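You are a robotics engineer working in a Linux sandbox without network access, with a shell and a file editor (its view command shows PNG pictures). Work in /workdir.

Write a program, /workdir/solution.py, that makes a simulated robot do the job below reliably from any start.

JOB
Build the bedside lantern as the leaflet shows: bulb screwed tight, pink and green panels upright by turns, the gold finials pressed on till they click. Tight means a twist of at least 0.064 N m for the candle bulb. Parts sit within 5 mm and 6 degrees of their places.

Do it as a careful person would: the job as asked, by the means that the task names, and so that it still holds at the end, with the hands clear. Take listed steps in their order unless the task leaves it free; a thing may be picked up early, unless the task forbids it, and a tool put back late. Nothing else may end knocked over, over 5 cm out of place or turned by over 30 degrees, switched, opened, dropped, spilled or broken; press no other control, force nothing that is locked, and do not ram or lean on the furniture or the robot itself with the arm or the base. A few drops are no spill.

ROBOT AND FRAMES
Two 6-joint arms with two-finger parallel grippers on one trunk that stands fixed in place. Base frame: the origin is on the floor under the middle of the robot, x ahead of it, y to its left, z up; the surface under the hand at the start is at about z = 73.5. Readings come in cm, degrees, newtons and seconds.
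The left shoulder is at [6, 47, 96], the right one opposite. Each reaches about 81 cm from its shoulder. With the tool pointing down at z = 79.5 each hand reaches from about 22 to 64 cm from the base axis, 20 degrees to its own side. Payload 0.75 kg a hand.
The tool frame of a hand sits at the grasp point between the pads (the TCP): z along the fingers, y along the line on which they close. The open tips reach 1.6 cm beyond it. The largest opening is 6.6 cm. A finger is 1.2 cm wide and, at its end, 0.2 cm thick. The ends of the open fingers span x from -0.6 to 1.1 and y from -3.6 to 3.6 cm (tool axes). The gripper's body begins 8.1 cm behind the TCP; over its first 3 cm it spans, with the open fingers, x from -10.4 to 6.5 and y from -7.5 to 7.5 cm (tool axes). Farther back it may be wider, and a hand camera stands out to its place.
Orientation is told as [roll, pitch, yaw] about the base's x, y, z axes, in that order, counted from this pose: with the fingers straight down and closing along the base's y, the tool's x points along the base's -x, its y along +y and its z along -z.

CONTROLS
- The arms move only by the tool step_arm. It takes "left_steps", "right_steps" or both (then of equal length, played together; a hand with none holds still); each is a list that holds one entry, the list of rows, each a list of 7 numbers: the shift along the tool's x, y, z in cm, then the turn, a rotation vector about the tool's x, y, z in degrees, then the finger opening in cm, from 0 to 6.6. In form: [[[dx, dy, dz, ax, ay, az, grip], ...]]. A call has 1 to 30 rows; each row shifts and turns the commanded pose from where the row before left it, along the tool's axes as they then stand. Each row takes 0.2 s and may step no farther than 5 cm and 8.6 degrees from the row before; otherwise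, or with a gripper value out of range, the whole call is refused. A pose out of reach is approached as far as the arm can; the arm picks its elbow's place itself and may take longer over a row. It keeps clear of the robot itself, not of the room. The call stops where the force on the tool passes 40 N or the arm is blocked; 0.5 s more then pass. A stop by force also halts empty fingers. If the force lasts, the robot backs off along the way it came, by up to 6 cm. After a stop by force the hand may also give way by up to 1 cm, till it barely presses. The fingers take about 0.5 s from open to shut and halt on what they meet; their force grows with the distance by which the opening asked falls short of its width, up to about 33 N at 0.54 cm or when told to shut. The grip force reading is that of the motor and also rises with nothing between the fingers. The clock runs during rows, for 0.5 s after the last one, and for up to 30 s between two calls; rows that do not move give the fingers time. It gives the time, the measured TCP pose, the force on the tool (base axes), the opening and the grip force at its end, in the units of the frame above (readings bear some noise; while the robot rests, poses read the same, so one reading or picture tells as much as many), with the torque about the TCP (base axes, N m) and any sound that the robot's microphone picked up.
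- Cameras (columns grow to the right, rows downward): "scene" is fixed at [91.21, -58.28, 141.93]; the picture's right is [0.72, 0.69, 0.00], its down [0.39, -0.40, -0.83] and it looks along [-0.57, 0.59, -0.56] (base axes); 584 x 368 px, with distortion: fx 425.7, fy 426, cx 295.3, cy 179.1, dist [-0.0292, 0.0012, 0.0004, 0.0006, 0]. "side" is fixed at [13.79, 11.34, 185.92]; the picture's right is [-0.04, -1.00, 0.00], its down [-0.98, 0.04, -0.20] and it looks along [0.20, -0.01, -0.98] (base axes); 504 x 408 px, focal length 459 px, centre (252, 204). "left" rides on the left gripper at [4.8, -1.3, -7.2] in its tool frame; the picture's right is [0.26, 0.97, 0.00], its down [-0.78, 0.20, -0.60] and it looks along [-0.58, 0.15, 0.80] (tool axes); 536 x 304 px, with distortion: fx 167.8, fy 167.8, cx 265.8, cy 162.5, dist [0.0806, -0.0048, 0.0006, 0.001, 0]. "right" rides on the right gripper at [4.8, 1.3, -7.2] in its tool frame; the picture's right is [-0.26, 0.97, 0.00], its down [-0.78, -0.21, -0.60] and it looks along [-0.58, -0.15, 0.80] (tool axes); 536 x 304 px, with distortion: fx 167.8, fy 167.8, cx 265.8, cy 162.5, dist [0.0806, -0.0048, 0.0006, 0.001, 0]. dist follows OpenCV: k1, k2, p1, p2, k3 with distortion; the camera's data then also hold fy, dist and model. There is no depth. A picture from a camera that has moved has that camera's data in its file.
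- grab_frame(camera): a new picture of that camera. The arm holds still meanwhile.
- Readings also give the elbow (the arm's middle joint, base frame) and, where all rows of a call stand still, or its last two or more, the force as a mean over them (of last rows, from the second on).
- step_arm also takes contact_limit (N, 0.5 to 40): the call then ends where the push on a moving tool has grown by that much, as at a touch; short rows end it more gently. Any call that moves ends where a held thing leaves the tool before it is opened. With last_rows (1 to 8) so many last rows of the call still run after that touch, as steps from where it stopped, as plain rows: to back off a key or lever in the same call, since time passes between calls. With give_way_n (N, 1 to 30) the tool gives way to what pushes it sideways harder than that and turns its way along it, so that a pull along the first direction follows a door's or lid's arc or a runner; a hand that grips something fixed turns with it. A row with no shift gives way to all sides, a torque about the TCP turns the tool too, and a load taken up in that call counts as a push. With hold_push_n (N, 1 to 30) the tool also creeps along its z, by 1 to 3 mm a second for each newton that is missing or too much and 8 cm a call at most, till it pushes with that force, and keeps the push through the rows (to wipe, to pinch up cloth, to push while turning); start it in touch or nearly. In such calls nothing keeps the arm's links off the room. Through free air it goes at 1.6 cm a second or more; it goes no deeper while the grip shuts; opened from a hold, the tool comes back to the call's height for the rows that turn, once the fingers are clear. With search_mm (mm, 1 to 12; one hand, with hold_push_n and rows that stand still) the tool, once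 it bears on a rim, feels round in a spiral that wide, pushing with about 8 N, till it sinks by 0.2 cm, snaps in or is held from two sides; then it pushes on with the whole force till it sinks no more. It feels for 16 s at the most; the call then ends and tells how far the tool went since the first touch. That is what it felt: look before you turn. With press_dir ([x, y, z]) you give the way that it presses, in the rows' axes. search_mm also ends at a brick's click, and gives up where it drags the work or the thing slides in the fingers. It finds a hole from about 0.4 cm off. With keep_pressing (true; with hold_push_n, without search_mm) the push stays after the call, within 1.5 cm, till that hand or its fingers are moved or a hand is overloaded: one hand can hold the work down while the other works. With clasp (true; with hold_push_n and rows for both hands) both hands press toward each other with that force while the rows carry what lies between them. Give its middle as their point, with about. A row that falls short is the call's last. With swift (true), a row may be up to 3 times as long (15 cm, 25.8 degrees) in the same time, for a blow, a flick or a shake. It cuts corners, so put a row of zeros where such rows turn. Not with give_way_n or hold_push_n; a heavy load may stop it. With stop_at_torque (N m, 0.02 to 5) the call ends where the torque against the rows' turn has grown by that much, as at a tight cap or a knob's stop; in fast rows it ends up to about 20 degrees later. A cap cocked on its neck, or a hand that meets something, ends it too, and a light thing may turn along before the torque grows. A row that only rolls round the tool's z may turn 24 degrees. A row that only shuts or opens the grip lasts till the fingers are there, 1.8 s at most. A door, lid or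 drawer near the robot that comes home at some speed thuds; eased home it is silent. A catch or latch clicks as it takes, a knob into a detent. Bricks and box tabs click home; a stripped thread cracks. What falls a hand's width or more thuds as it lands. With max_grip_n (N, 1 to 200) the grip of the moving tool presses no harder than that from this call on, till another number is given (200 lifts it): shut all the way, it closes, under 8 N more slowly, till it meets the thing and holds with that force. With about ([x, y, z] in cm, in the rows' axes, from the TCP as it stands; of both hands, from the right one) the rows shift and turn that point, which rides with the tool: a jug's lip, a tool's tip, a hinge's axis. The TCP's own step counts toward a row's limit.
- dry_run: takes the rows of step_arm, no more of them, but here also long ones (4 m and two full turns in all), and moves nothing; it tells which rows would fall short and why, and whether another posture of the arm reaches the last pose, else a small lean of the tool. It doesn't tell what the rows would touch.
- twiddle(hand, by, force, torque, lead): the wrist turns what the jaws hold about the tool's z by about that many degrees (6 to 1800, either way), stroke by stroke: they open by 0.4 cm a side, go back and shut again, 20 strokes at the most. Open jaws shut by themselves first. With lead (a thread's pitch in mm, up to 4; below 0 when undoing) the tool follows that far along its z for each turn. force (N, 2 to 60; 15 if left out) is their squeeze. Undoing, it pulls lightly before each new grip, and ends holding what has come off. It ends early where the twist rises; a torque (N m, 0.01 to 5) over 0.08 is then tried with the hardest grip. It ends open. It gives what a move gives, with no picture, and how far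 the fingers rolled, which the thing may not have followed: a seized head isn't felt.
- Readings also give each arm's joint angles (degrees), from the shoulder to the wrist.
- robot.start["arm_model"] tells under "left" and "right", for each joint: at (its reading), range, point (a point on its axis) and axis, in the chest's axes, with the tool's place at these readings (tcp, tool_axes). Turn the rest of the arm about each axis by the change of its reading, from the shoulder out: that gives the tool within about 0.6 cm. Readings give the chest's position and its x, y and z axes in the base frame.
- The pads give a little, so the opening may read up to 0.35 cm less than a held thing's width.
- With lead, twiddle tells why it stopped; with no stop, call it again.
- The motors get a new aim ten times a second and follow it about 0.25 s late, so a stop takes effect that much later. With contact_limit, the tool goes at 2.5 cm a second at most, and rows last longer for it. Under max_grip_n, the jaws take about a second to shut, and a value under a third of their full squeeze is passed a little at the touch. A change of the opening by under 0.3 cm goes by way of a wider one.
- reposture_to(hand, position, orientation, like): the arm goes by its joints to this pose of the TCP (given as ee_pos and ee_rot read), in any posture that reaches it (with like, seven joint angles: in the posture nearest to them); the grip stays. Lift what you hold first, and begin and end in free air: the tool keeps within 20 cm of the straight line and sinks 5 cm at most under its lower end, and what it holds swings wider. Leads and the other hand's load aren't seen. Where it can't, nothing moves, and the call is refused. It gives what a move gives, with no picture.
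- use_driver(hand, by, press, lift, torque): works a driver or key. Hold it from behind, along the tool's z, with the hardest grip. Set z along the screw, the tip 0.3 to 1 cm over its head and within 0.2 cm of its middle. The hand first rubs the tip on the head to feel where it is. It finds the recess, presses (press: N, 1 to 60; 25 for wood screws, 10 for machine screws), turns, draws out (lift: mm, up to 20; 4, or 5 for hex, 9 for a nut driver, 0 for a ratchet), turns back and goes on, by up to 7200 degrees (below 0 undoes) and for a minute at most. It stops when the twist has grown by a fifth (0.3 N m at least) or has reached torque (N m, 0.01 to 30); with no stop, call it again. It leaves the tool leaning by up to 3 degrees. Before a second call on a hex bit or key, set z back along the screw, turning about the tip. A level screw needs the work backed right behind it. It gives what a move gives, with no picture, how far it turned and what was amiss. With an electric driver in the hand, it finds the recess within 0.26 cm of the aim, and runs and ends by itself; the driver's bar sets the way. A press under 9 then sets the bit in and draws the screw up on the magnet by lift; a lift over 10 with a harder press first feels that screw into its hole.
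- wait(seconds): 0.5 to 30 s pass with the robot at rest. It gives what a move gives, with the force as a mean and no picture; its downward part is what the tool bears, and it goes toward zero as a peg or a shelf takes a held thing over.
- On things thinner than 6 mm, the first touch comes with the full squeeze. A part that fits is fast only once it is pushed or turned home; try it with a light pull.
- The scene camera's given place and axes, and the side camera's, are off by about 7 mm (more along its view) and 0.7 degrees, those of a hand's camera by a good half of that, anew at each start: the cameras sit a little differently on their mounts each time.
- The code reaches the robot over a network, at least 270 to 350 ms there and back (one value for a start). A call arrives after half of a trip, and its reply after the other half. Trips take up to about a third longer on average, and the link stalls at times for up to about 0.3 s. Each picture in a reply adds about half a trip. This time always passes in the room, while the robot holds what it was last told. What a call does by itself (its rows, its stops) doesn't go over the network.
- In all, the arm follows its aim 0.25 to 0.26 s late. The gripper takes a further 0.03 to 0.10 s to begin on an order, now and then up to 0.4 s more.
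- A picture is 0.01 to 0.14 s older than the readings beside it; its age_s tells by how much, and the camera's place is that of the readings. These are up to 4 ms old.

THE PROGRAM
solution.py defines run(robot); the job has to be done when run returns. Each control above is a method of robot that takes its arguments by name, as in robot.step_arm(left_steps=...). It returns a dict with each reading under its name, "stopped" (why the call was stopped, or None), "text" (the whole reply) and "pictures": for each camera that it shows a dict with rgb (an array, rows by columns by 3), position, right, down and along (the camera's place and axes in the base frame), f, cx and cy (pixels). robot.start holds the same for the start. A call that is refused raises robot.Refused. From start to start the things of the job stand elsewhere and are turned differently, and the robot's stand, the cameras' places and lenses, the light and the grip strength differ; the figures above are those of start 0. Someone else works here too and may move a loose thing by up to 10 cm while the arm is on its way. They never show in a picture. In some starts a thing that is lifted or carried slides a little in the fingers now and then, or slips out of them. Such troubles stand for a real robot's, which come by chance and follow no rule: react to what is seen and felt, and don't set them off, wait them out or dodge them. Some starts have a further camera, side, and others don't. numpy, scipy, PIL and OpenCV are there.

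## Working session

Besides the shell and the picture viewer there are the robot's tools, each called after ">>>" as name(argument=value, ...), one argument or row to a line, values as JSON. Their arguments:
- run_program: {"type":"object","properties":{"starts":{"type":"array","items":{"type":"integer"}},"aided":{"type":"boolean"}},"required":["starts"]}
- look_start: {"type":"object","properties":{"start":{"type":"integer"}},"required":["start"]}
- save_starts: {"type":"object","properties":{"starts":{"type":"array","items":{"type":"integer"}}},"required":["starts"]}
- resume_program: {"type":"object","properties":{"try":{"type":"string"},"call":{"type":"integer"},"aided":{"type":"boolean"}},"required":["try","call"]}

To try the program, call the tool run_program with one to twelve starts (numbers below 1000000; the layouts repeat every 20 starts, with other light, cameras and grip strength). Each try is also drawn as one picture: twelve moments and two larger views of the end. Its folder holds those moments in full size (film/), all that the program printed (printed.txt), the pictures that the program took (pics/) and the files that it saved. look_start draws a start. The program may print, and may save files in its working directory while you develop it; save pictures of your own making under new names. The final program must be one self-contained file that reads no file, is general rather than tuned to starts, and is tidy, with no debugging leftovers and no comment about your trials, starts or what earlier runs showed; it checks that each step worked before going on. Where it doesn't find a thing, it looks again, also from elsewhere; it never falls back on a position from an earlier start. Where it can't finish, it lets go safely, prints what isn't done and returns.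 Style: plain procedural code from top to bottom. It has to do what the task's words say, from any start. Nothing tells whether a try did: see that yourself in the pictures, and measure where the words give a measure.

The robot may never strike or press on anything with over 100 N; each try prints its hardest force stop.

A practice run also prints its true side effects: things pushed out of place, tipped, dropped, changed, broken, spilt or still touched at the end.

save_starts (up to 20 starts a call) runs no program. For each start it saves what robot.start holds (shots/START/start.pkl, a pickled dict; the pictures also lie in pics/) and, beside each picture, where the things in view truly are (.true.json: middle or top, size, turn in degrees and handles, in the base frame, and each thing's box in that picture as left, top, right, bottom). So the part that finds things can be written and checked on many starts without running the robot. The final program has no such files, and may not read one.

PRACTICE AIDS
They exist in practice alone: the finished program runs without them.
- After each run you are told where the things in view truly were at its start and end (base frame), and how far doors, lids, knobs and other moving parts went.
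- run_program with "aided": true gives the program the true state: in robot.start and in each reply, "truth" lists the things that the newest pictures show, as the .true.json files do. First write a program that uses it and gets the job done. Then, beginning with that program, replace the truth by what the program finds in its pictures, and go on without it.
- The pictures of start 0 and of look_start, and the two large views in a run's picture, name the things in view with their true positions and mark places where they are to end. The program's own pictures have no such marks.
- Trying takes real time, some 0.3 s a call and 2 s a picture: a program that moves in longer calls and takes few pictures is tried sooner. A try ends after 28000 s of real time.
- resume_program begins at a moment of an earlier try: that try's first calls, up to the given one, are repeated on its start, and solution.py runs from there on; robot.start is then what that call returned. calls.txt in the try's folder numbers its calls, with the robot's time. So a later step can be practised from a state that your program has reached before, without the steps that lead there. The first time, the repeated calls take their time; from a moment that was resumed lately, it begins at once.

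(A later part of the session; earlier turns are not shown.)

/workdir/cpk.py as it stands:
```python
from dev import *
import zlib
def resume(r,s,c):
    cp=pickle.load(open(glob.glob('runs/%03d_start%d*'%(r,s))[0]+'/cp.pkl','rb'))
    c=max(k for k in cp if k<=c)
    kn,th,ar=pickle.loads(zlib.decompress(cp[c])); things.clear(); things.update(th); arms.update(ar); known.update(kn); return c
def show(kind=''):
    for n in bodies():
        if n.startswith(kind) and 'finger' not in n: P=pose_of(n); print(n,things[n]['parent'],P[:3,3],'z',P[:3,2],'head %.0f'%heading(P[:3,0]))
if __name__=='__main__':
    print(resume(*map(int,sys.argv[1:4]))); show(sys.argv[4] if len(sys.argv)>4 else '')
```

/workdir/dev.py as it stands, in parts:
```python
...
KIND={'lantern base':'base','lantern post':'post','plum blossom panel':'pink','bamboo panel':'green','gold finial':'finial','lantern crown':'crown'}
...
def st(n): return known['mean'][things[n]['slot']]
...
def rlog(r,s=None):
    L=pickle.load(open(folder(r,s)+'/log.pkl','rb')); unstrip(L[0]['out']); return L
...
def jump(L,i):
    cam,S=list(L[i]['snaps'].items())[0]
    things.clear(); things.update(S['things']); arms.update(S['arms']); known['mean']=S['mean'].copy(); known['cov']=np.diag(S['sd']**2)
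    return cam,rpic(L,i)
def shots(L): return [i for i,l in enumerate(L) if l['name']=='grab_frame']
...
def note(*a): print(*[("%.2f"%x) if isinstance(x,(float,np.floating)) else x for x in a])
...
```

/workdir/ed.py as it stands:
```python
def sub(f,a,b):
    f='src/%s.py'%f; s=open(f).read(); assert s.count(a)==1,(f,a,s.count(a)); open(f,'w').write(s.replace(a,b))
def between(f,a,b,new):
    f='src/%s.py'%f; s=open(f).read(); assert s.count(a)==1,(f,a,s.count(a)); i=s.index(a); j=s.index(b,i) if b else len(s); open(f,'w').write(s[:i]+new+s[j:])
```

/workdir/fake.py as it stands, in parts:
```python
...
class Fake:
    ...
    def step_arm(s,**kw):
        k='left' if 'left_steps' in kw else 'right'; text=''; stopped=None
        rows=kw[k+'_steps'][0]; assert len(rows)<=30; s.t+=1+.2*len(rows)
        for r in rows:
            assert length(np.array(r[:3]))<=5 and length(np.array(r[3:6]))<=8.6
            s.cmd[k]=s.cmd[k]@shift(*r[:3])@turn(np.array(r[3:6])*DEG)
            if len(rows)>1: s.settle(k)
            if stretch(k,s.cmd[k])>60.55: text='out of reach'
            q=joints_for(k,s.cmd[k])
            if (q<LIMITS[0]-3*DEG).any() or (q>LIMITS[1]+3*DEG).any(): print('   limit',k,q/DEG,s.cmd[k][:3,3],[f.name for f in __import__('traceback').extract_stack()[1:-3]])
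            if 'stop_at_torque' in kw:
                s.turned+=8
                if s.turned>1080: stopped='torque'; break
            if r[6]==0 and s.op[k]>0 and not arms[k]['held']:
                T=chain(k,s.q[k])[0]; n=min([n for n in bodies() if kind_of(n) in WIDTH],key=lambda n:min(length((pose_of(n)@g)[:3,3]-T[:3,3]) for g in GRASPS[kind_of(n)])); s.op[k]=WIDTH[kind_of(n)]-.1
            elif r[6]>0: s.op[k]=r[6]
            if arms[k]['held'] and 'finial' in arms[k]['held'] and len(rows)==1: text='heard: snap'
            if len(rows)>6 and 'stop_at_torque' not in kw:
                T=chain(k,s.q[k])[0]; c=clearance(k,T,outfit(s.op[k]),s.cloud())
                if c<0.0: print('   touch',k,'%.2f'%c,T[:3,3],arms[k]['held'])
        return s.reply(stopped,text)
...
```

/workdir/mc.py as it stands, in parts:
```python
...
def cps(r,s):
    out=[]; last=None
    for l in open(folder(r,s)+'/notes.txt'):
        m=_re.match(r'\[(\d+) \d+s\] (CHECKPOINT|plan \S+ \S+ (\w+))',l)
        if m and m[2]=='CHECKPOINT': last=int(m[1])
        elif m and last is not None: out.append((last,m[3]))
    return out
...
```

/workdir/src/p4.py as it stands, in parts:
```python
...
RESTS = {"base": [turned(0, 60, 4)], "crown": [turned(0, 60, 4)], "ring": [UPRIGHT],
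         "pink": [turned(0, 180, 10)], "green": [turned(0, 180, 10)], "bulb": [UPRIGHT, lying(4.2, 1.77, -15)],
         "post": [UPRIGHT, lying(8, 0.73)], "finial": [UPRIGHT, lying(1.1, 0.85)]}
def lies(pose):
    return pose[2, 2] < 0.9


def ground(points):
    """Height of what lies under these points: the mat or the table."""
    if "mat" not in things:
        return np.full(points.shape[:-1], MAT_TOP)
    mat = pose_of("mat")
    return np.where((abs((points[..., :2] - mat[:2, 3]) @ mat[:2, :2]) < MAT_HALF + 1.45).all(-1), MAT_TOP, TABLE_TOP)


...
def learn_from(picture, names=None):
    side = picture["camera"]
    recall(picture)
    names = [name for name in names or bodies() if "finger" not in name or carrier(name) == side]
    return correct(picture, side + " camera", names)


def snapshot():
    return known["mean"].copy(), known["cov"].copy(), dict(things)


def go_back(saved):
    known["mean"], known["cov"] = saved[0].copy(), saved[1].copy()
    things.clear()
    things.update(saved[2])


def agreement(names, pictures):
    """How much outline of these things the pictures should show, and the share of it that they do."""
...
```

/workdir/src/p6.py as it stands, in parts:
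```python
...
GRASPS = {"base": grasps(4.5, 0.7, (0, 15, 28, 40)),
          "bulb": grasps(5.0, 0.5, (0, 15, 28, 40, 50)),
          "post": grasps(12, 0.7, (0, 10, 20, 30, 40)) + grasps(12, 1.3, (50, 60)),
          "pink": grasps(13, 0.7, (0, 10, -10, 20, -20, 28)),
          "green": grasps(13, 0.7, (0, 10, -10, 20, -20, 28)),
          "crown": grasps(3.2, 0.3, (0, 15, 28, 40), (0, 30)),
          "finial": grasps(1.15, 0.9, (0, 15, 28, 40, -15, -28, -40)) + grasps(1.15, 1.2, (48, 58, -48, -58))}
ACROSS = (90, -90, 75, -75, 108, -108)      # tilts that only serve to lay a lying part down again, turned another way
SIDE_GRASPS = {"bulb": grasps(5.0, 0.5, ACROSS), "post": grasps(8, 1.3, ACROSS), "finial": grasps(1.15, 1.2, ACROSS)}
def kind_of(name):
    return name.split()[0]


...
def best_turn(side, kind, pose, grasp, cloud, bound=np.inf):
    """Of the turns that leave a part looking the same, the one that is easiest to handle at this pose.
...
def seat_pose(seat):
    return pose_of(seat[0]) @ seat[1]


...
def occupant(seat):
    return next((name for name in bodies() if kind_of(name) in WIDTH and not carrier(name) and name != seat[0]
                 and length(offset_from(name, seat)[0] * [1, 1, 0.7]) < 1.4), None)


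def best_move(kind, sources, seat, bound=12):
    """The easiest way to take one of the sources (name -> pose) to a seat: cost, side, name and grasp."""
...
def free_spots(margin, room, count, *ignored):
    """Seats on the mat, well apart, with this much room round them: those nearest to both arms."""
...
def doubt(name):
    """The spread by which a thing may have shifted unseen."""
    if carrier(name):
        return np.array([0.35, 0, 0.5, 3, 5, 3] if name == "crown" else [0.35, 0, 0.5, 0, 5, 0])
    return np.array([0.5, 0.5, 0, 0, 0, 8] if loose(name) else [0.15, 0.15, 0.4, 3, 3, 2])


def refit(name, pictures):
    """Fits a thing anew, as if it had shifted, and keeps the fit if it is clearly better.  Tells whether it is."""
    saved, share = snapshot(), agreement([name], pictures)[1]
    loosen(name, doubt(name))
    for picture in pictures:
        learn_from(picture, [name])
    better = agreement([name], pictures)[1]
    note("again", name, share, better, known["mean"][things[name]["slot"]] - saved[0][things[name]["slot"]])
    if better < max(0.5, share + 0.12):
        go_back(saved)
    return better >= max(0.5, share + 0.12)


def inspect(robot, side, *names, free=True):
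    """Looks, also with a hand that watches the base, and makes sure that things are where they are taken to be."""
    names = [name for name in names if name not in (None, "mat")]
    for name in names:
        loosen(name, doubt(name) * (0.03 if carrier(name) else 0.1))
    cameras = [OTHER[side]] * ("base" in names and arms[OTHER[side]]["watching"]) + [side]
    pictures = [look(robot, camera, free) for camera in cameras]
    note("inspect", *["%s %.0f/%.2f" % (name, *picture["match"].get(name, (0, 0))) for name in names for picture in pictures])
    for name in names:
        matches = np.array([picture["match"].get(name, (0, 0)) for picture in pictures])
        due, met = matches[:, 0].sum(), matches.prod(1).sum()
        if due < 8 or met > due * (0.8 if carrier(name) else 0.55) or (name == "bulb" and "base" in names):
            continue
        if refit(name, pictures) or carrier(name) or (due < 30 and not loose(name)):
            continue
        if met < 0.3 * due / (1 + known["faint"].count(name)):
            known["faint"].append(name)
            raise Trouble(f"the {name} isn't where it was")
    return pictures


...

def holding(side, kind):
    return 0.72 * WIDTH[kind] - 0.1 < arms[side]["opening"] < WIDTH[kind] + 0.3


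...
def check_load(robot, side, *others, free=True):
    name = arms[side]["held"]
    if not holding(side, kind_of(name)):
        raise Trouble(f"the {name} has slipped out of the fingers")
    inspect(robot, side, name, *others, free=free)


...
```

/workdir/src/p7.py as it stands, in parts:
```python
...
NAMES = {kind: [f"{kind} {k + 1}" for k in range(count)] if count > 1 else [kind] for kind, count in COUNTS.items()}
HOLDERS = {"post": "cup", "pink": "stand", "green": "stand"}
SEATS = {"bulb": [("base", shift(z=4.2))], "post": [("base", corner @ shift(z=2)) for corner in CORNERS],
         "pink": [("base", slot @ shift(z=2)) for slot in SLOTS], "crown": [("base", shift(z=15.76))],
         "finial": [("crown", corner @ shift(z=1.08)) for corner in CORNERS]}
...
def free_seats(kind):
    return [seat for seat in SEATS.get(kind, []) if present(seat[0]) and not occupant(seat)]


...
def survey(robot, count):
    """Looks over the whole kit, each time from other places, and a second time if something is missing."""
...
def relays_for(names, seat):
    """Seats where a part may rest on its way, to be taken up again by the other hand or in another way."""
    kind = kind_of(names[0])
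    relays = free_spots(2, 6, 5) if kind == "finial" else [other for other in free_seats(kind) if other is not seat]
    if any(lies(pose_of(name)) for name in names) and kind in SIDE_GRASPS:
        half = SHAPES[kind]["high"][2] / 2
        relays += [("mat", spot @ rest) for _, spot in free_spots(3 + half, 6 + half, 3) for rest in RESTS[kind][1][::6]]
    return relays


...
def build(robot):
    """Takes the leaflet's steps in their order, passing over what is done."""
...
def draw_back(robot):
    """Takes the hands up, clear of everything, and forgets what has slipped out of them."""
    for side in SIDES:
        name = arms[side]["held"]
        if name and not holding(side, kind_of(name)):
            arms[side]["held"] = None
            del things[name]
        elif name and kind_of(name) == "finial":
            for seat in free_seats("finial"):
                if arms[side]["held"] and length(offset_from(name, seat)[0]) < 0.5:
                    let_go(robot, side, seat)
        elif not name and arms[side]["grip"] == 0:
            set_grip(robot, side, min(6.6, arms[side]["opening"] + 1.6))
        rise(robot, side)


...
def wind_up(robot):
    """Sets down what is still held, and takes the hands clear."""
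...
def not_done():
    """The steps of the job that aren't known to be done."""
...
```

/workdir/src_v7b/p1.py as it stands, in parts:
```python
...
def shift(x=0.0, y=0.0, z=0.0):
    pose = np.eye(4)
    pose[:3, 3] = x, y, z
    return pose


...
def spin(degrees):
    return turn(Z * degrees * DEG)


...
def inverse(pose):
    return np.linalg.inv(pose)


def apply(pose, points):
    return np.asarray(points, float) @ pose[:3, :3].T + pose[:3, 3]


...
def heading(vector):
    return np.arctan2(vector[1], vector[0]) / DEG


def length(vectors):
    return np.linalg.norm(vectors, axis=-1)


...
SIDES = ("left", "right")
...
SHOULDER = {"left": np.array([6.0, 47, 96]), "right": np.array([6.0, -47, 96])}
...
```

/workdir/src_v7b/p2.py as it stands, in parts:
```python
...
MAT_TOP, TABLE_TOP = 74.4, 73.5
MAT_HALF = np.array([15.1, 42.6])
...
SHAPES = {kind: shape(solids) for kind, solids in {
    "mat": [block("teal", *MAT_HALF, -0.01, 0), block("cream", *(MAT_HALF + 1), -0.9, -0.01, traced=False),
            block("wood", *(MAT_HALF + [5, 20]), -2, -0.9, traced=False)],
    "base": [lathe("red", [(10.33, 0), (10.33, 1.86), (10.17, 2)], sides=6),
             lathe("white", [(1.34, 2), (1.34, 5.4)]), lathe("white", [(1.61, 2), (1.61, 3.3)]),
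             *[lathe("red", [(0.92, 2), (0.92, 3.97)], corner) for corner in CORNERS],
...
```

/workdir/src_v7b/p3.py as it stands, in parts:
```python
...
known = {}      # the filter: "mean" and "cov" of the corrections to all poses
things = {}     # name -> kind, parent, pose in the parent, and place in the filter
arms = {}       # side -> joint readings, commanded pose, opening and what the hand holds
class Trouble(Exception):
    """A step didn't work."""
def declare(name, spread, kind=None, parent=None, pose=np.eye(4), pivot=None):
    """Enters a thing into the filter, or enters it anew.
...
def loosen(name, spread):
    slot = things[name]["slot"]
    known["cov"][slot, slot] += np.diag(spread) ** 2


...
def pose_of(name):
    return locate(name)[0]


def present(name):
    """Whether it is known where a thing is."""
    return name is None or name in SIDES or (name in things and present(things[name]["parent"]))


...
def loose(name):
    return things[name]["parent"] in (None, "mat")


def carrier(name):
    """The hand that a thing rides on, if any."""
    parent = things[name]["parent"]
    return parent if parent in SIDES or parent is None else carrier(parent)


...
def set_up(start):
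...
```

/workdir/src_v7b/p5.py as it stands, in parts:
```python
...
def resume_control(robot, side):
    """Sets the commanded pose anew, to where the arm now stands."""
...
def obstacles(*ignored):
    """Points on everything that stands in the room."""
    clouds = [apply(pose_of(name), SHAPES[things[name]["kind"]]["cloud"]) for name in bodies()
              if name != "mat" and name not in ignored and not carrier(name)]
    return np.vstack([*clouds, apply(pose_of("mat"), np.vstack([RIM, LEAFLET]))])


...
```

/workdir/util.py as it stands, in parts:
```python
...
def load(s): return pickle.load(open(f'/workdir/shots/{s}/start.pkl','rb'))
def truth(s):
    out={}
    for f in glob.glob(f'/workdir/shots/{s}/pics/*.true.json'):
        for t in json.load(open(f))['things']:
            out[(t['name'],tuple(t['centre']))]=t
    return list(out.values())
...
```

```bash
cd /workdir && python - <<'E'
from ed import *
sub('p6','ACROSS = (90, -90, 75, -75, 108, -108)      #','ACROSS = (90, -90, -108, -122, -135)     #')
E
cat > d2.py <<'E'
from mc import *
r,s=map(int,sys.argv[1:3])
c=[k for k,n in cps(r,s) if n=='finial']; resume(r,s,c[-1])
name=[n for n in NAMES['finial'] if present(n) and loose(n)][0]
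seat=free_seats('finial')[0]
for x in (19,21,23,26,34):
  for y in (-47,-30):
    p=np.array([x,y,0]); declare(name,[0]*6,'finial',None,shift(x,y,ground(p))@spin(180)@RESTS['finial'][1][0])
    print(x,y,['%.1f'%best_turn('right','finial',pose_of(name),g,obstacles(name))[0] for g in SIDE_GRASPS['finial']])
for rel in relays_for([name],seat)[5:]:
    P=seat_pose(rel); t=time.time()
    print(P[:3,3],'%.0f'%heading(P[:3,2]),'onward %.1f'%best_move('finial',{'':P},seat)[0],['%.1f'%best_turn('right','finial',P,g,obstacles(name))[0] for g in SIDE_GRASPS['finial']],'%.1f'%(time.time()-t))
E
python d2.py 18 111 > o1.txt & python d2.py 18 107 > o2.txt; wait; cat o1.txt o2.txt
```

```text
19 -47 ['inf', 'inf', 'inf', 'inf', '0.1']
19 -30 ['inf', 'inf', 'inf', 'inf', '0.8']
21 -47 ['inf', 'inf', 'inf', '0.0', '0.1']
21 -30 ['inf', 'inf', 'inf', '1.5', '0.8']
23 -47 ['inf', 'inf', '0.0', '0.0', '0.1']
23 -30 ['inf', 'inf', '0.1', '0.1', '0.2']
26 -47 ['inf', '0.8', '0.0', '0.0', '0.1']
26 -30 ['inf', '0.1', '0.0', '0.1', '0.1']
34 -47 ['8.2', '0.1', '0.0', '0.0', '0.2']
34 -30 ['0.6', '0.0', '0.0', '0.0', '0.1']
[ 24.89 -16.11  75.25] -0 onward 9.3 ['0.6', 'inf', 'inf', 'inf', 'inf'] 0.6
[ 25.98 -17.21  75.25] 90 onward 12.0 ['226.1', '38.1', '8.1', '8.5', '16.9'] 0.8
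[ 27.09 -16.11  75.25] 180 onward 12.0 ['inf', '0.4', '7.9', '7.8', '15.5'] 0.8
[ 25.99 -15.01  75.25] -90 onward 10.5 ['32.7', '214.7', '293.0', '450.4', '563.6'] 1.0
[45.97  7.82 75.25] -0 onward 12.0 ['73.6', '2964.6', '399.9', '503.3', '673.0'] 0.7
[47.07  6.72 75.25] 90 onward 2.2 ['inf', 'inf', '2112.9', '370.7', '12.3'] 0.7
[48.17  7.81 75.25] 180 onward 12.0 ['2964.6', '73.4', 'inf', 'inf', 'inf'] 0.6
[47.07  8.92 75.25] -90 onward 10.7 ['inf', 'inf', 'inf', 'inf', 'inf'] 0.6
[ 27.88 -19.12  75.25] -0 onward 1.6 ['0.1', 'inf', 'inf', 'inf', 'inf'] 0.6
[ 28.97 -20.22  75.25] 90 onward 12.0 ['27.8', '0.5', '0.9', '1.7', '16.6'] 0.7
[ 30.08 -19.12  75.25] 180 onward 12.0 ['inf', '0.1', '0.1', '0.1', '0.1'] 0.6
[ 28.98 -18.02  75.25] -90 onward 3.6 ['0.5', '27.7', '257.8', '383.9', '495.4'] 1.0
19 -47 ['inf', 'inf', 'inf', 'inf', '4.3']
19 -30 ['inf', 'inf', 'inf', 'inf', '0.1']
21 -47 ['inf', 'inf', 'inf', '0.0', '4.8']
21 -30 ['inf', 'inf', 'inf', '0.1', '0.1']
23 -47 ['inf', 'inf', '0.0', '0.0', '5.4']
23 -30 ['inf', 'inf', '0.1', '0.1', '0.2']
26 -47 ['inf', '1.0', '0.2', '0.2', '6.2']
26 -30 ['inf', '0.8', '0.6', '0.5', '0.5']
34 -47 ['8.3', '0.4', '0.3', '0.3', '8.4']
34 -30 ['0.6', '0.0', '0.0', '0.0', '0.1']
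[ 30.47 -16.77  75.25] -1 onward 9.2 ['0.7', '1.1', 'inf', 'inf', 'inf'] 0.6
[ 31.56 -17.89  75.25] 89 onward 12.0 ['43.9', '0.5', '0.6', '1.5', '16.5'] 0.8
[ 32.67 -16.8   75.25] 179 onward 4.4 ['1.1', '0.7', '7.8', '7.8', '15.5'] 0.9
[ 31.59 -15.69  75.25] -91 onward 3.4 ['0.5', '43.7', '230.4', '384.4', '511.6'] 1.1
[51.77  6.97 75.25] -1 onward 12.0 ['inf', 'inf', '400.9', 'inf', '686.2'] 0.7
[52.85  5.85 75.25] 89 onward 2.2 ['inf', 'inf', 'inf', 'inf', 'inf'] 0.6
[53.97  6.94 75.25] 179 onward 12.0 ['inf', 'inf', 'inf', 'inf', 'inf'] 0.6
[52.88  8.05 75.25] -91 onward 12.0 ['inf', 'inf', 'inf', 'inf', 'inf'] 0.6
[ 30.43 -20.77  75.25] -1 onward 1.6 ['0.1', '0.4', 'inf', 'inf', 'inf'] 0.6
[ 31.51 -21.89  75.25] 89 onward 12.0 ['0.1', '0.5', '0.7', '1.4', '2.0'] 0.7
[ 32.63 -20.8   75.25] 179 onward 4.7 ['0.4', '0.1', '0.1', '0.1', '0.1'] 0.7
[ 31.54 -19.69  75.25] -91 onward 3.3 ['0.5', '0.1', '61.3', '374.6', '593.6'] 1.1
```

```bash
cd /workdir && python - <<'E'
from ed import *
sub('p7','''        half = SHAPES[kind]["high"][2] / 2
        relays += [("mat", spot @ rest) for _, spot in free_spots(3 + half, 6 + half, 3) for rest in RESTS[kind][1][::6]]
''','''        spots = free_spots(10, 15, 1, *names) + free_spots(10, 10, 1, *names)
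        relays += [("mat", spot @ rest) for _, spot in spots for rest in RESTS[kind][1][::3]]
''')
E
python d2.py 18 111 | tail -16 > o1.txt & python d2.py 18 107 | tail -16 > o2.txt; wait; cat o1.txt o2.txt
```

```text
[ 30.66 -26.13  75.25] -0 onward 1.9 ['0.0', '0.5', 'inf', 'inf', 'inf'] 0.5
[ 30.98 -26.91  75.25] 45 onward 1.5 ['0.0', '8.1', '8.6', '28.2', '118.0'] 0.5
[ 31.76 -27.23  75.25] 90 onward 3.7 ['0.1', '0.4', '0.7', '1.2', '1.7'] 0.6
[ 32.54 -26.91  75.25] 135 onward 4.0 ['0.2', '0.2', '0.2', '0.3', '0.4'] 0.6
[ 32.86 -26.13  75.25] 180 onward 5.4 ['0.5', '0.0', '0.0', '0.1', '0.1'] 0.6
[ 32.54 -25.36  75.25] -135 onward 12.0 ['8.1', '0.0', '0.0', '0.0', '214.8'] 0.8
[ 31.77 -25.03  75.25] -90 onward 3.3 ['0.4', '0.1', '0.1', '59.4', '320.7'] 0.8
[ 30.99 -25.35  75.25] -45 onward 2.1 ['0.2', '0.2', '0.3', '7.8', '242.8'] 0.7
[ 30.68 -21.13  75.25] -0 onward 1.6 ['0.1', '0.5', 'inf', 'inf', 'inf'] 0.5
[ 31.   -21.91  75.25] 45 onward 3.2 ['0.0', '8.2', '8.7', '28.6', 'inf'] 0.7
[ 31.78 -22.23  75.25] 90 onward 12.0 ['0.6', '0.5', '0.7', '1.4', '1.9'] 0.6
[ 32.55 -21.91  75.25] 135 onward 7.9 ['0.2', '0.2', '0.2', '0.4', '0.5'] 0.6
[ 32.88 -21.13  75.25] 180 onward 4.7 ['0.5', '0.1', '0.1', '0.1', '0.1'] 0.6
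[ 32.56 -20.36  75.25] -135 onward 12.0 ['8.2', '0.0', '0.0', '1.3', '646.6'] 0.7
[ 31.78 -20.03  75.25] -90 onward 3.3 ['0.5', '0.4', '158.0', '377.7', '575.0'] 1.0
[ 31.   -20.35  75.25] -45 onward 1.9 ['0.2', '0.2', '0.2', '168.2', '614.8'] 0.7
[ 37.66 -26.86  75.25] -1 onward 1.5 ['0.0', '0.5', '1.0', '2.1', '16.8'] 0.4
[ 37.97 -27.64  75.25] 44 onward 2.0 ['0.0', '8.1', '1.8', '9.3', '117.8'] 0.5
[ 38.75 -27.98  75.25] 89 onward 3.7 ['0.1', '0.4', '0.4', '0.8', '1.2'] 0.5
[ 39.53 -27.66  75.25] 134 onward 2.1 ['0.3', '0.1', '0.2', '0.3', '0.3'] 0.4
[ 39.86 -26.89  75.25] 179 onward 4.2 ['0.5', '0.0', '0.0', '0.0', '15.3'] 0.5
[ 39.55 -26.11  75.25] -136 onward 11.3 ['8.1', '0.0', '0.0', '0.0', '659.7'] 0.6
[ 38.77 -25.78  75.25] -91 onward 2.9 ['0.4', '0.1', '0.2', '11.5', '355.4'] 0.8
[ 37.99 -26.09  75.25] -46 onward 1.8 ['0.1', '0.3', '0.3', '0.5', '0.9'] 0.5
[ 37.72 -21.86  75.25] -1 onward 2.0 ['0.0', '0.5', '0.6', '1.4', '16.5'] 0.7
[ 38.03 -22.64  75.25] 44 onward 2.0 ['0.0', '8.2', '8.4', '9.5', '181.2'] 0.7
[ 38.81 -22.98  75.25] 89 onward 12.0 ['0.9', '0.4', '0.4', '0.9', '1.4'] 0.7
[ 39.59 -22.66  75.25] 134 onward 10.3 ['0.2', '0.2', '0.2', '0.3', '0.4'] 0.7
[ 39.92 -21.89  75.25] 179 onward 3.4 ['0.5', '0.0', '0.0', '0.1', '15.4'] 0.7
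[ 39.61 -21.11  75.25] -136 onward 11.5 ['8.2', '0.0', '0.0', '0.0', '1504.1'] 0.7
[ 38.84 -20.78  75.25] -91 onward 2.7 ['0.4', '0.7', '97.8', '401.9', '552.5'] 1.1
[ 38.05 -21.09  75.25] -46 onward 1.8 ['0.2', '0.2', '0.3', '8.5', '17.0'] 0.7
```

```bash
cd /workdir && python - <<'E'
from ed import *
between('p6','def refit(','def inspect(','''def refit(name, pictures, slides=(0,)):
    """Fits a thing anew, as if it had shifted, or had slid down so far.  Keeps a clearly better fit, and tells if so."""
    before = snapshot()
    best = max(0.5, agreement([name], pictures)[1] + 0.12), before
    for slide in slides:
        things[name] = {**things[name], "pose": things[name]["pose"] @ shift(z=-slide)}
        loosen(name, doubt(name))
        for picture in pictures:
            learn_from(picture, [name])
        share = agreement([name], pictures)[1]
        note("again", name, best[0] - 0.12, share, known["mean"][things[name]["slot"]] - before[0][things[name]["slot"]], slide)
        if share >= best[0]:
            best = share, snapshot()
        go_back(before)
    go_back(best[1])
    return best[1] is not before


''')
sub('p6','''        if refit(name, pictures) or carrier(name) or (due < 30 and not loose(name)):
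''','''        slid = carrier(name) and kind_of(name) != "finial" and (met < 0.3 * due or not holding(side, kind_of(name)))
        if refit(name, pictures, range(5 if slid else 1)) or carrier(name) or (due < 30 and not loose(name)):
''')
sub('p6','''def holding(side, kind):
''','''def empty(side):
    return arms[side]["opening"] < 0.2


def holding(side, kind):
    """Whether the fingers stand as they should on a part of this kind."""
''')
sub('p6','''    if not holding(side, kind_of(name)):
        raise Trouble(f"the {name} has slipped''','''    if empty(side):
        raise Trouble(f"the {name} has slipped''')
sub('p7','''        if name and not holding(side, kind_of(name)):''','''        if name and empty(side):''')
E
cat > d3.py <<'E'
from dev import *
for s,i in ((121,55),(121,58),(124,54),(124,57),(130,83),(130,86)):
    L=rlog(19,s); i=[k for k in shots(L) if k>=i and L[k]['snaps'] and L[k]['arms'][list(L[k]['snaps'])[0]]['held']][0]
    set_up(L[0]['out']); cam,p=jump(L,i); print(s,i,cam,arms[cam]['opening'],agreement(['bulb'],[p]))
    print(refit('bulb',[p],range(5)))
L=rlog(19,127); set_up(L[0]['out']); i0=[k for k in shots(L) if k<163][-1]; cam,p=jump(L,i0); post=dict(things['post 3']); m=st('post 3').copy()
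for i in [k for k in shots(L) if k>163][:4]:
    c,p=jump(L,i)
    if c!=cam: print('other'); continue
    things['post 3']=post; known['mean'][post['slot']]=m; print(i,arms[c]['opening'],agreement(['post 3'],[p])); print(refit('post 3',[p],range(5)))
E
python d3.py; grep -h "opening" runs/018_*/notes.txt | awk '{print $4}' | sort -n | head -5
```

```text
121 55 left 2.71 (np.float64(18.25), np.float64(0.08602150537634409))
again bulb 0.38 0.09 [ 0.03 -0.    0.5  -0.01  0.3   0.  ] 0
again bulb 0.38 0.07 [ 0.38  0.    0.41 -0.02  1.29  0.03] 1
again bulb 0.38 0.65 [ 0.61  0.01  0.7  -0.05 -1.54  0.05] 2
again bulb 0.53 0.74 [ 0.1   0.01  0.09 -0.04 -0.95  0.03] 3
again bulb 0.62 0.74 [-0.36  0.01 -0.44 -0.12 -1.03  0.1 ] 4
True
121 58 left 2.71 (np.float64(33.2263925185387), np.float64(0.05231987295243875))
again bulb 0.38 0.18 [ 0.44 -0.   -0.05  0.    3.98 -0.01] 0
again bulb 0.38 0.24 [ 0.28  0.    0.48 -0.06  1.06  0.07] 1
again bulb 0.38 0.72 [ 0.38  0.01  0.77 -0.04  2.5   0.03] 2
again bulb 0.60 0.71 [-0.12  0.01 -0.05 -0.06  2.44  0.05] 3
again bulb 0.60 0.34 [-0.08 -0.   -0.32  0.04  2.14 -0.04] 4
True
124 55 right 2.7 (np.float64(22.0), np.float64(0.25925925925925924))
again bulb 0.38 0.25 [-0.02  0.    0.58  0.03 -4.91 -0.01] 0
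again bulb 0.38 0.41 [ 0.36  0.    0.86  0.06  1.92 -0.04] 1
again bulb 0.38 0.68 [ 0.2  -0.01  0.79  0.12 -0.34 -0.07] 2
again bulb 0.56 0.75 [ 0.01 -0.01 -0.08  0.22 -1.14 -0.13] 3
again bulb 0.63 0.61 [-0.2  -0.01 -0.66  0.32 -2.2  -0.16] 4
True
124 58 right 2.7 (np.float64(34.9704420494801), np.float64(0.10007394952120698))
again bulb 0.38 0.11 [ 0.14  0.    0.21 -0.    3.28  0.  ] 0
again bulb 0.38 0.46 [ 0.35 -0.    1.21 -0.11  5.4   0.1 ] 1
again bulb 0.38 0.65 [ 0.1  -0.    0.75  0.06  2.   -0.03] 2
again bulb 0.53 0.59 [-0.09 -0.02 -0.04  0.14  0.1  -0.07] 3
again bulb 0.53 0.36 [-0.27 -0.   -0.66 -0.07  2.6   0.05] 4
True
130 83 left 2.48 (np.float64(20.450163918366577), np.float64(0.039292477769792736))
again bulb 0.38 0.10 [ 0.16  0.    0.26  0.01 -0.39  0.  ] 0
again bulb 0.38 0.34 [ 0.53 -0.    0.94 -0.03  4.62  0.02] 1
again bulb 0.38 0.39 [ 0.23  0.    0.65 -0.14  3.67  0.06] 2
again bulb 0.38 0.49 [ 0.14  0.    0.18 -0.15  2.58  0.07] 3
again bulb 0.38 0.57 [-0.14  0.01 -0.5  -0.2   2.16  0.09] 4
True
130 86 left 2.48 (np.float64(33.12744855763776), np.float64(0.052455647457672755))
again bulb 0.38 0.19 [ 0.31  0.01 -0.08 -0.    6.29  0.02] 0
again bulb 0.38 0.21 [ 0.35 -0.    0.62  0.04 -1.89 -0.01] 1
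again bulb 0.38 0.52 [ 0.07  0.    0.84  0.08  8.05 -0.07] 2
again bulb 0.40 0.69 [-0.13  0.01  0.48 -0.13  5.22  0.1 ] 3
again bulb 0.57 0.67 [-0.47  0.01 -0.4  -0.19  5.52  0.14] 4
True
other
other
other
other
0.35
0.35
0.35
0.36
0.36
```

```bash
cd /workdir && python - <<'E'
from mc import *
seen=set()
for r in (18,17,19):
  for d in sorted(glob.glob('runs/%03d_*'%r)):
    s=int(d.split('start')[1])
    if s%20 in seen: continue
    seen.add(s%20)
    cp=pickle.load(open(d+'/cp.pkl','rb')); resume(r,s,min(cp)); M=pose_of('mat')
    f=lambda n:('%5.1f,%5.1f'%tuple((inverse(M)@pose_of(n))[:2,3]) if present(n) else '    -     ')
    print('%2d mat %4.1f,%4.1f/%2.0f'%(s%20,*M[:2,3],heading(M[:3,0])),'base',f('base'),'crown',f('crown'),'bulb',f('bulb'),'ring',f('ring'),'fin',' '.join('(%.0f,%.0f)'%tuple((inverse(M)@pose_of(n))[:2,3]) for n in NAMES['finial'] if present(n)))
E
```

```text
 0 mat 44.4, 9.5/ 2 base  -4.9,  0.1 crown  -4.5,-24.1 bulb   8.0, -5.9 ring  14.0, -5.0 fin (-7,-35) (-7,-44) (4,-38) (-13,-35) (-18,-51) (-3,-47)
 2 mat 43.4, 5.0/ 0 base  -4.9,  0.0 crown  -5.9,-22.4 bulb  14.7, -9.7 ring  13.9, -5.0 fin (2,-38) (-7,-35) (-9,-40) (0,-34) (-11,-34) (-13,-40)
 3 mat 41.8,-0.1/-0 base  -4.9,  0.0 crown  -6.0,-22.5 bulb   9.4,-13.5 ring  13.8, -5.0 fin (3,-39) (-1,-44) (-7,-35) (5,-48) (-12,-43) (-13,-35)
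 6 mat 44.5, 0.8/-0 base  -4.9,  0.0 crown  -6.0,-22.4 bulb   7.1,-17.4 ring     -      fin (-12,-38) (-15,-52) (-4,-36) (2,-53) (-1,-42) (-7,-48)
 7 mat 42.7,-1.0/-1 base  -4.9,  0.0 crown  -6.0,-22.5 bulb  13.9,-14.3 ring  13.8, -4.9 fin (5,-33) (-7,-35) (-11,-39) (-13,-35) (-4,-45) (1,-44)
 8 mat 49.0,-4.3/ 0 base  -4.3,  0.9 crown  -5.9,-22.5 bulb   5.6,-14.0 ring  13.9, -5.0 fin (3,-36) (-3,-51) (4,-48) (-4,-38) (-13,-35) (-13,-40)
10 mat 42.3,10.0/ 0 base  -4.9,  0.0 crown  -6.0,-22.4 bulb   9.6, -1.6 ring  13.7, -5.0 fin (-4,-37) (4,-35) (-12,-48) (-7,-49) (-13,-35) (-10,-44)
11 mat 37.0,-0.2/-0 base  -5.0,  0.0 crown  -6.0,-22.5 bulb  11.2,-11.0 ring  13.7, -5.0 fin (-10,-38) (4,-38) (-0,-45) (-13,-35) (-13,-40) (-5,-46)
12 mat 43.0, 5.2/-1 base  -4.9,  0.0 crown   2.2,-23.9 bulb  10.3, -2.7 ring  13.8, -4.9 fin (1,-43) (5,-36) (-7,-50) (-12,-32) (-10,-36) (-17,-50)
13 mat 33.8, 3.4/ 0 base  -5.0,  0.0 crown  -6.0,-22.5 bulb  15.1,-14.8 ring  13.8, -4.9 fin (-6,-38) (3,-38) (9,-56) (-13,-35) (-8,-55) (-13,-40)
15 mat 42.8,-0.4/-0 base  -4.9,  0.0 crown  -5.9,-22.5 bulb  15.8, -9.1 ring  13.8, -5.0 fin (4,-34) (-5,-51) (-8,-37) (-13,-40) (-13,-35) (13,-49)
18 mat 42.3, 0.0/-0 base  -2.9, -0.0 crown  -6.0,-22.5 bulb  15.7, -5.9 ring  13.9, -4.8 fin (1,-51) (-2,-35) (-7,-35) (4,-41) (-13,-35) (-19,-42)
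 1 mat 43.8, 4.6/-0 base  -4.9,  0.0 crown  -5.9,-22.5 bulb  12.1, -3.5 ring     -      fin (2,-43) (-8,-53) (-7,-35) (0,-38) (-7,-40) (-11,-36)
 4 mat 42.7,-0.6/-1 base  -4.9,  0.1 crown  -6.0,-22.5 bulb  13.8,-15.6 ring  13.7, -4.9 fin (-5,-43) (-9,-49) (-13,-35) (-8,-35) (2,-35) (5,-39)
 5 mat 42.6, 0.1/ 0 base  -4.9,  0.0 crown   1.6,-22.7 bulb  11.1, -9.3 ring  13.9, -5.0 fin (10,-47) (-13,-43) (-19,-46) (-13,-35) (0,-34) (5,-38)
 9 mat 38.2,-4.3/-2 base  -4.9,  0.0 crown  -6.0,-22.5 bulb  10.9, -6.3 ring  13.7, -5.0 fin (-10,-36) (-6,-37) (-11,-41) (-13,-49) (5,-33) (1,-39)
14 mat 47.7, 6.0/-0 base  -4.9,  0.0 crown  -5.9,-22.5 bulb  10.4,-12.8 ring  13.8, -4.9 fin (-4,-43) (0,-43) (-6,-36) (-10,-37) (-13,-40) (5,-27)
16 mat 43.2,11.7/ 0 base  -4.9,  0.1 crown  -6.0,-22.4 bulb  11.3,-14.7 ring  14.0, -5.0 fin (-11,-42) (-13,-35) (-7,-52) (-9,-35) (-12,-50) (5,-33)
17 mat 44.0, 6.9/ 0 base  -4.9,  0.1 crown  -6.0,-22.4 bulb   8.7, -6.1 ring  13.8, -5.0 fin (-5,-44) (-12,-36) (-7,-35) (-10,-40) (1,-34) (4,-39)
19 mat 37.4, 3.0/ 2 base  -4.9,  0.1 crown  -5.9,-22.4 bulb  11.2,-13.6 ring  13.9, -4.8 fin (-8,-42) (-13,-35) (-7,-35) (-13,-39) (-1,-34) (1,-42)
```

```bash
cd /workdir && cat > fk2.py <<'E'
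from fake import *
import fake
def setup2(seed):
    g=np.random.default_rng(seed); robot=Fake(3); set_up(robot.start)
    ext=lambda a,b: a+(b-a)*g.beta(.5,.5)
    M=shift(ext(33,50),ext(-6,12.5),MAT_TOP)@spin(g.uniform(-2.5,2.5)); declare('mat',[0]*6,'mat',None,M); T=M@shift(-42.4,0,-MAT_TOP); c={}
    for t in truth(3):
        k=KIND[t['name']]; c[k]=c.get(k,0)+1; name=NAMES[k][c[k]-1]; P=T@shift(*t['centre'][:2],MAT_TOP)@spin(t['yaw'])
        if k=='base' and g.random()<.5: P=shift(g.uniform(0,7),g.uniform(-1.5,1))@P@spin(g.uniform(0,60))
        if k=='crown' and g.random()<.5: P=shift(g.uniform(-2,9),g.uniform(-2,0))@P@spin(g.uniform(0,60))
        if k!='finial': declare(name,[0]*6,k,None,P)
        if k in HOLDERS: declare('holder of '+name,[0]*6,HOLDERS[k],None,P)
    declare('ring',[0]*6,'ring',None,M@shift(14,-5))
    def free(p,r):
        c=obstacles(); c=c[(c[:,2]>MAT_TOP+.05)&(c[:,2]<MAT_TOP+5)]; return KDTree(c[:,:2]).query(p[:2])[0]>r
    while not free(p:=apply(M,[ext(5,16),g.uniform(-18,2),0]),2.6): pass
    declare('bulb',[0]*6,'bulb',None,shift(*p))
    for k,(x,y) in enumerate([(-13,-35.5),(-7.5,-35.5),(-2,-35.5),(-13,-40),(-7.5,-40),(3,-38)]):
        while True:
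            d=g.uniform(0,14)*np.array([np.cos(a:=g.uniform(0,7)),np.sin(a)]); q=np.array([x+d[0],y+d[1],0]); p=apply(M,q); rest=np.eye(4)
            e=abs(q[:2])-(MAT_HALF+1)
            if -.2<e.max()<.9:
                ax=int(np.argmax(e)); q[ax]=np.sign(q[ax])*(MAT_HALF[ax]+1+g.uniform(1.3,2.2)); p=apply(M,q); rest=spin(heading(np.eye(3)[ax]*np.sign(q[ax]))+g.uniform(-10,10))@RESTS['finial'][1][0]
            if free(p,2.2) and p[0]>18.5: break
        declare(f'finial {k+1}',[0]*6,'finial',None,shift(*p[:2],float(ground(p)))@rest)
    for k in SIDES: resume_control(robot,k)
    return robot
if __name__=='__main__':
  for n in range(*map(int,sys.argv[1:])):
    robot=setup2(n); plans=[]; t=time.time()
    dev.note=lambda *a: plans.append('%s%s%s%.0f/%.1f'%((a[2] or '-')[0].upper(),(a[3] or '--')[:2],a[4][:1].upper(),a[5] or 0,a[1])) if a[0]=='plan' and (a[1]>3.5 or a[4]) else None
    print(n,'mat',pose_of('mat')[:2,3].round(),'base',pose_of('base')[:2,3].round(),'bulb',pose_of('bulb')[:2,3].round(),'lying',[(*pose_of(f)[:2,3].round().tolist(),round(heading(pose_of(f)[:3,2]))) for f in NAMES['finial'] if lies(pose_of(f))])
    try: survey(robot,0); build(robot); wind_up(robot); assert not not_done()
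    except Trouble as e: print('   TROUBLE',e,[(f,pose_of(f)[:2,3].round()) for f in NAMES['finial'] if loose(f)][:3])
    print('   ',' '.join(plans),'| %.0f s cpu %.0f'%(robot.t,time.time()-t),flush=True)
E
sed -i 's/for g in GRASPS\[kind_of(n)\])); s.op/for g in GRASPS[kind_of(n)]+SIDE_GRASPS.get(kind_of(n),[]))); s.op/' fake.py
export OMP_NUM_THREADS=1 OPENBLAS_NUM_THREADS=1; timeout 560 python fk2.py 0 12 > o1.txt 2>&1 & timeout 560 python fk2.py 12 24 > o2.txt 2>&1; wait; cat o1.txt o2.txt | cut -c1-200 | awk '/touch|limit/{n++; if(n>2) next} !/touch|limit/{n=0} 1'
```

```text
0 mat [47. 10.] base [43. 10.] bulb [59. 11.] lying []
    RfiR0/3.6 RfiR0/3.2 | 1217 s cpu 29
1 mat [33.  1.] base [32. -1.] bulb [ 40. -11.] lying []
    LgrR0/4.1 | 1187 s cpu 29
2 mat [40. 12.] base [35. 12.] bulb [56.  3.] lying []
     | 1128 s cpu 25
3 mat [35.  6.] base [33.  5.] bulb [51.  7.] lying [(28.0, -38.0, -96)]
     | 1115 s cpu 25
4 mat [50.  7.] base [51.  7.] bulb [64.  8.] lying []
   touch left -0.10 [50.82  7.09 79.6 ] None
   touch left -0.29 [50.43  6.98 79.6 ] None
    LgrR0/4.4 | 1208 s cpu 24
5 mat [46. -6.] base [41. -5.] bulb [ 57. -20.] lying []
    LpiR10/4.4 LgrR10/4.3 | 1254 s cpu 36
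6 mat [45.  3.] base [40.  3.] bulb [ 53. -12.] lying [(53.0, -40.0, -96)]
    LpiR0/4.2 | 1180 s cpu 30
7 mat [49. -4.] base [44. -4.] bulb [ 61. -17.] lying [(30.0, -39.0, -179)]
    LpiR20/4.4 LgrR10/5.3 RfiR90/5.9 | 1298 s cpu 42
8 mat [35.  9.] base [31.  9.] bulb [46. 10.] lying []
     | 1124 s cpu 26
9 mat [48.  1.] base [43.  1.] bulb [64. -8.] lying [(38.0, -43.0, -84)]
    LpiR10/4.3 | 1189 s cpu 23
10 mat [49. 12.] base [49. 13.] bulb [55. -2.] lying []
   touch left -0.13 [49.02 12.38 79.6 ] None
   touch left -0.37 [48.64 12.27 79.6 ] None
   TROUBLE there is no way to bring the pink 1 to its place [('finial 1', array([ 30., -14.])), ('finial 2', array([ 30., -30.])), ('finial 3', array([ 51., -24.]))]
    ---0/12.0 | 496 s cpu 7
11 mat [34. 12.] base [29. 13.] bulb [43.  7.] lying []
     | 1127 s cpu 23
12 mat [34.  4.] base [34.  3.] bulb [ 39. -12.] lying []
    LpiR0/4.1 | 1188 s cpu 31
13 mat [48. -6.] base [50. -5.] bulb [ 58. -21.] lying [(36.0, -50.0, -80)]
   touch right -0.11 [49.61 -5.   79.6 ] None
   touch right -0.35 [49.2  -4.93 79.6 ] None
    LpiR20/4.4 LgrR20/4.4 | 1278 s cpu 38
14 mat [47.  5.] base [42.  5.] bulb [57. -5.] lying [(37.0, -40.0, -87)]
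    LgrR0/4.2 | 1187 s cpu 24
15 mat [50. 11.] base [48. 12.] bulb [55.  1.] lying [(33.0, -15.0, 179)]
   touch left -0.12 [47.91 12.06 79.6 ] None
   touch left -0.34 [47.57 11.89 79.6 ] None
    RfiR0/3.3 RfiR0/3.5 RfiR90/5.6 | 1266 s cpu 51
16 mat [44. -5.] base [45. -4.] bulb [ 50. -20.] lying [(28.0, -48.0, 173), (40.0, -49.0, -86)]
   touch right -0.13 [44.75 -4.19 79.6 ] None
   touch right -0.37 [44.35 -4.11 79.6 ] None
    LgrR10/4.1 RfiR108/6.3 | 1255 s cpu 42
17 mat [49.  7.] base [48.  7.] bulb [54. -8.] lying []
   TROUBLE there is no way to bring the green 1 to its place [('finial 1', array([ 31., -33.])), ('finial 2', array([ 47., -28.])), ('finial 3', array([ 36., -25.]))]
    LpiR0/5.2 ---0/12.0 | 693 s cpu 13
18 mat [37. 11.] base [32. 11.] bulb [49. -4.] lying []
     | 1120 s cpu 24
19 mat [49. -3.] base [44. -3.] bulb [58. -7.] lying []
    LpiR0/5.4 LgrR10/4.3 | 1274 s cpu 28
20 mat [38. -5.] base [33. -4.] bulb [ 53. -17.] lying []
    LpiR0/4.1 | 1198 s cpu 32
21 mat [44. 12.] base [39. 12.] bulb [55. 13.] lying []
    RfiR0/2.9 RfiR0/2.9 | 1200 s cpu 29
22 mat [46. -6.] base [41. -6.] bulb [ 61. -16.] lying []
    LpiR10/4.6 LgrR10/4.2 | 1272 s cpu 30
23 mat [42.  4.] base [37.  4.] bulb [ 54. -12.] lying [(26.0, -26.0, -179)]
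    LgrR0/4.1 RfiR108/6.4 | 1220 s cpu 39
```

```bash
cd /workdir && cat > d4.py <<'E'
from fk2 import *
n=int(sys.argv[1]); robot=setup2(n); dev.note=lambda *a:None
try: build(robot)
except Trouble as e: print(e)
print(pose_of('base')[:2,3],heading(pose_of('base')[:3,0]),pose_of('crown')[:2,3],free_spots(9.5,11.5,1,'base') and seat_pose(free_spots(9.5,11.5,1,'base')[0])[:2,3])
for seat in SEATS['pink']:
    P=seat_pose(seat); cloud=obstacles(occupant(seat))
    print(P[:2,3].round(),'%4.0f'%heading(P[:3,0]),occupant(seat))
    for side in SIDES: print('     ',side,'%.0f'%length(P[:2,3]-SHOULDER[side][:2]),['%.1f'%best_turn(side,'pink',P,g,cloud)[0] for g in GRASPS['pink']])
E
python d4.py 10 > o1.txt & python d4.py 17 > o2.txt; wait; cat o1.txt o2.txt | grep -v touch
```

```text
there is no way to bring the pink 1 to its place
[43.63 10.92] -64.40543707351858 [ 43.36 -10.59] []
[49.  7.]   56 None
      left 59 ['inf', 'inf', 'inf', 'inf', 'inf', 'inf']
      right 69 ['inf', 'inf', 'inf', 'inf', 'inf', 'inf']
[50. 14.]  116 None
      left 55 ['0.8', '0.7', '1.2', '0.7', '1.2', '0.8']
      right 75 ['inf', 'inf', 'inf', 'inf', 'inf', 'inf']
[44. 18.]  176 None
      left 48 ['0.7', '0.7', '0.7', '0.8', '1.2', '0.9']
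      right 75 ['inf', 'inf', 'inf', 'inf', 'inf', 'inf']
[38. 15.] -124 None
      left 45 ['0.8', '0.9', '0.8', '1.0', '0.8', '1.1']
      right 70 ['inf', 'inf', 'inf', 'inf', 'inf', 'inf']
[37.  8.]  -64 None
      left 50 ['0.6', '0.6', '0.6', '0.6', '1.3', '0.7']
      right 63 ['inf', 'inf', 'inf', 'inf', 'inf', 'inf']
[43.  4.]   -4 None
      left 57 ['1.4', '0.8', '1.1', '0.8', '1.1', '0.9']
      right 63 ['inf', 'inf', 'inf', 'inf', 'inf', 'inf']
there is no way to bring the pink 1 to its place
[47.5   7.04] -47.242137951393964 [ 43.74 -16.25] []
[54.  5.]   73 None
      left 64 ['inf', 'inf', 'inf', 'inf', 'inf', 'inf']
      right 71 ['inf', 'inf', 'inf', 'inf', 'inf', 'inf']
[53. 12.]  133 None
      left 58 ['inf', '0.8', 'inf', '0.6', 'inf', '0.6']
      right 75 ['inf', 'inf', 'inf', 'inf', 'inf', 'inf']
[46. 14.] -167 None
      left 52 ['0.7', '0.8', '0.8', '0.9', '1.1', '1.0']
      right 73 ['inf', 'inf', 'inf', 'inf', 'inf', 'inf']
[41.  9.] -107 None
      left 52 ['0.7', '0.8', '0.7', '0.9', '0.9', '1.0']
      right 66 ['inf', 'inf', 'inf', 'inf', 'inf', '1.1']
[42.  2.]  -47 None
      left 58 ['inf', '0.6', 'inf', '0.6', 'inf', '0.6']
      right 61 ['inf', 'inf', 'inf', 'inf', 'inf', 'inf']
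[49.  0.]   13 None
      left 64 ['inf', 'inf', 'inf', 'inf', 'inf', 'inf']
      right 64 ['inf', 'inf', 'inf', 'inf', 'inf', '1.1']
```

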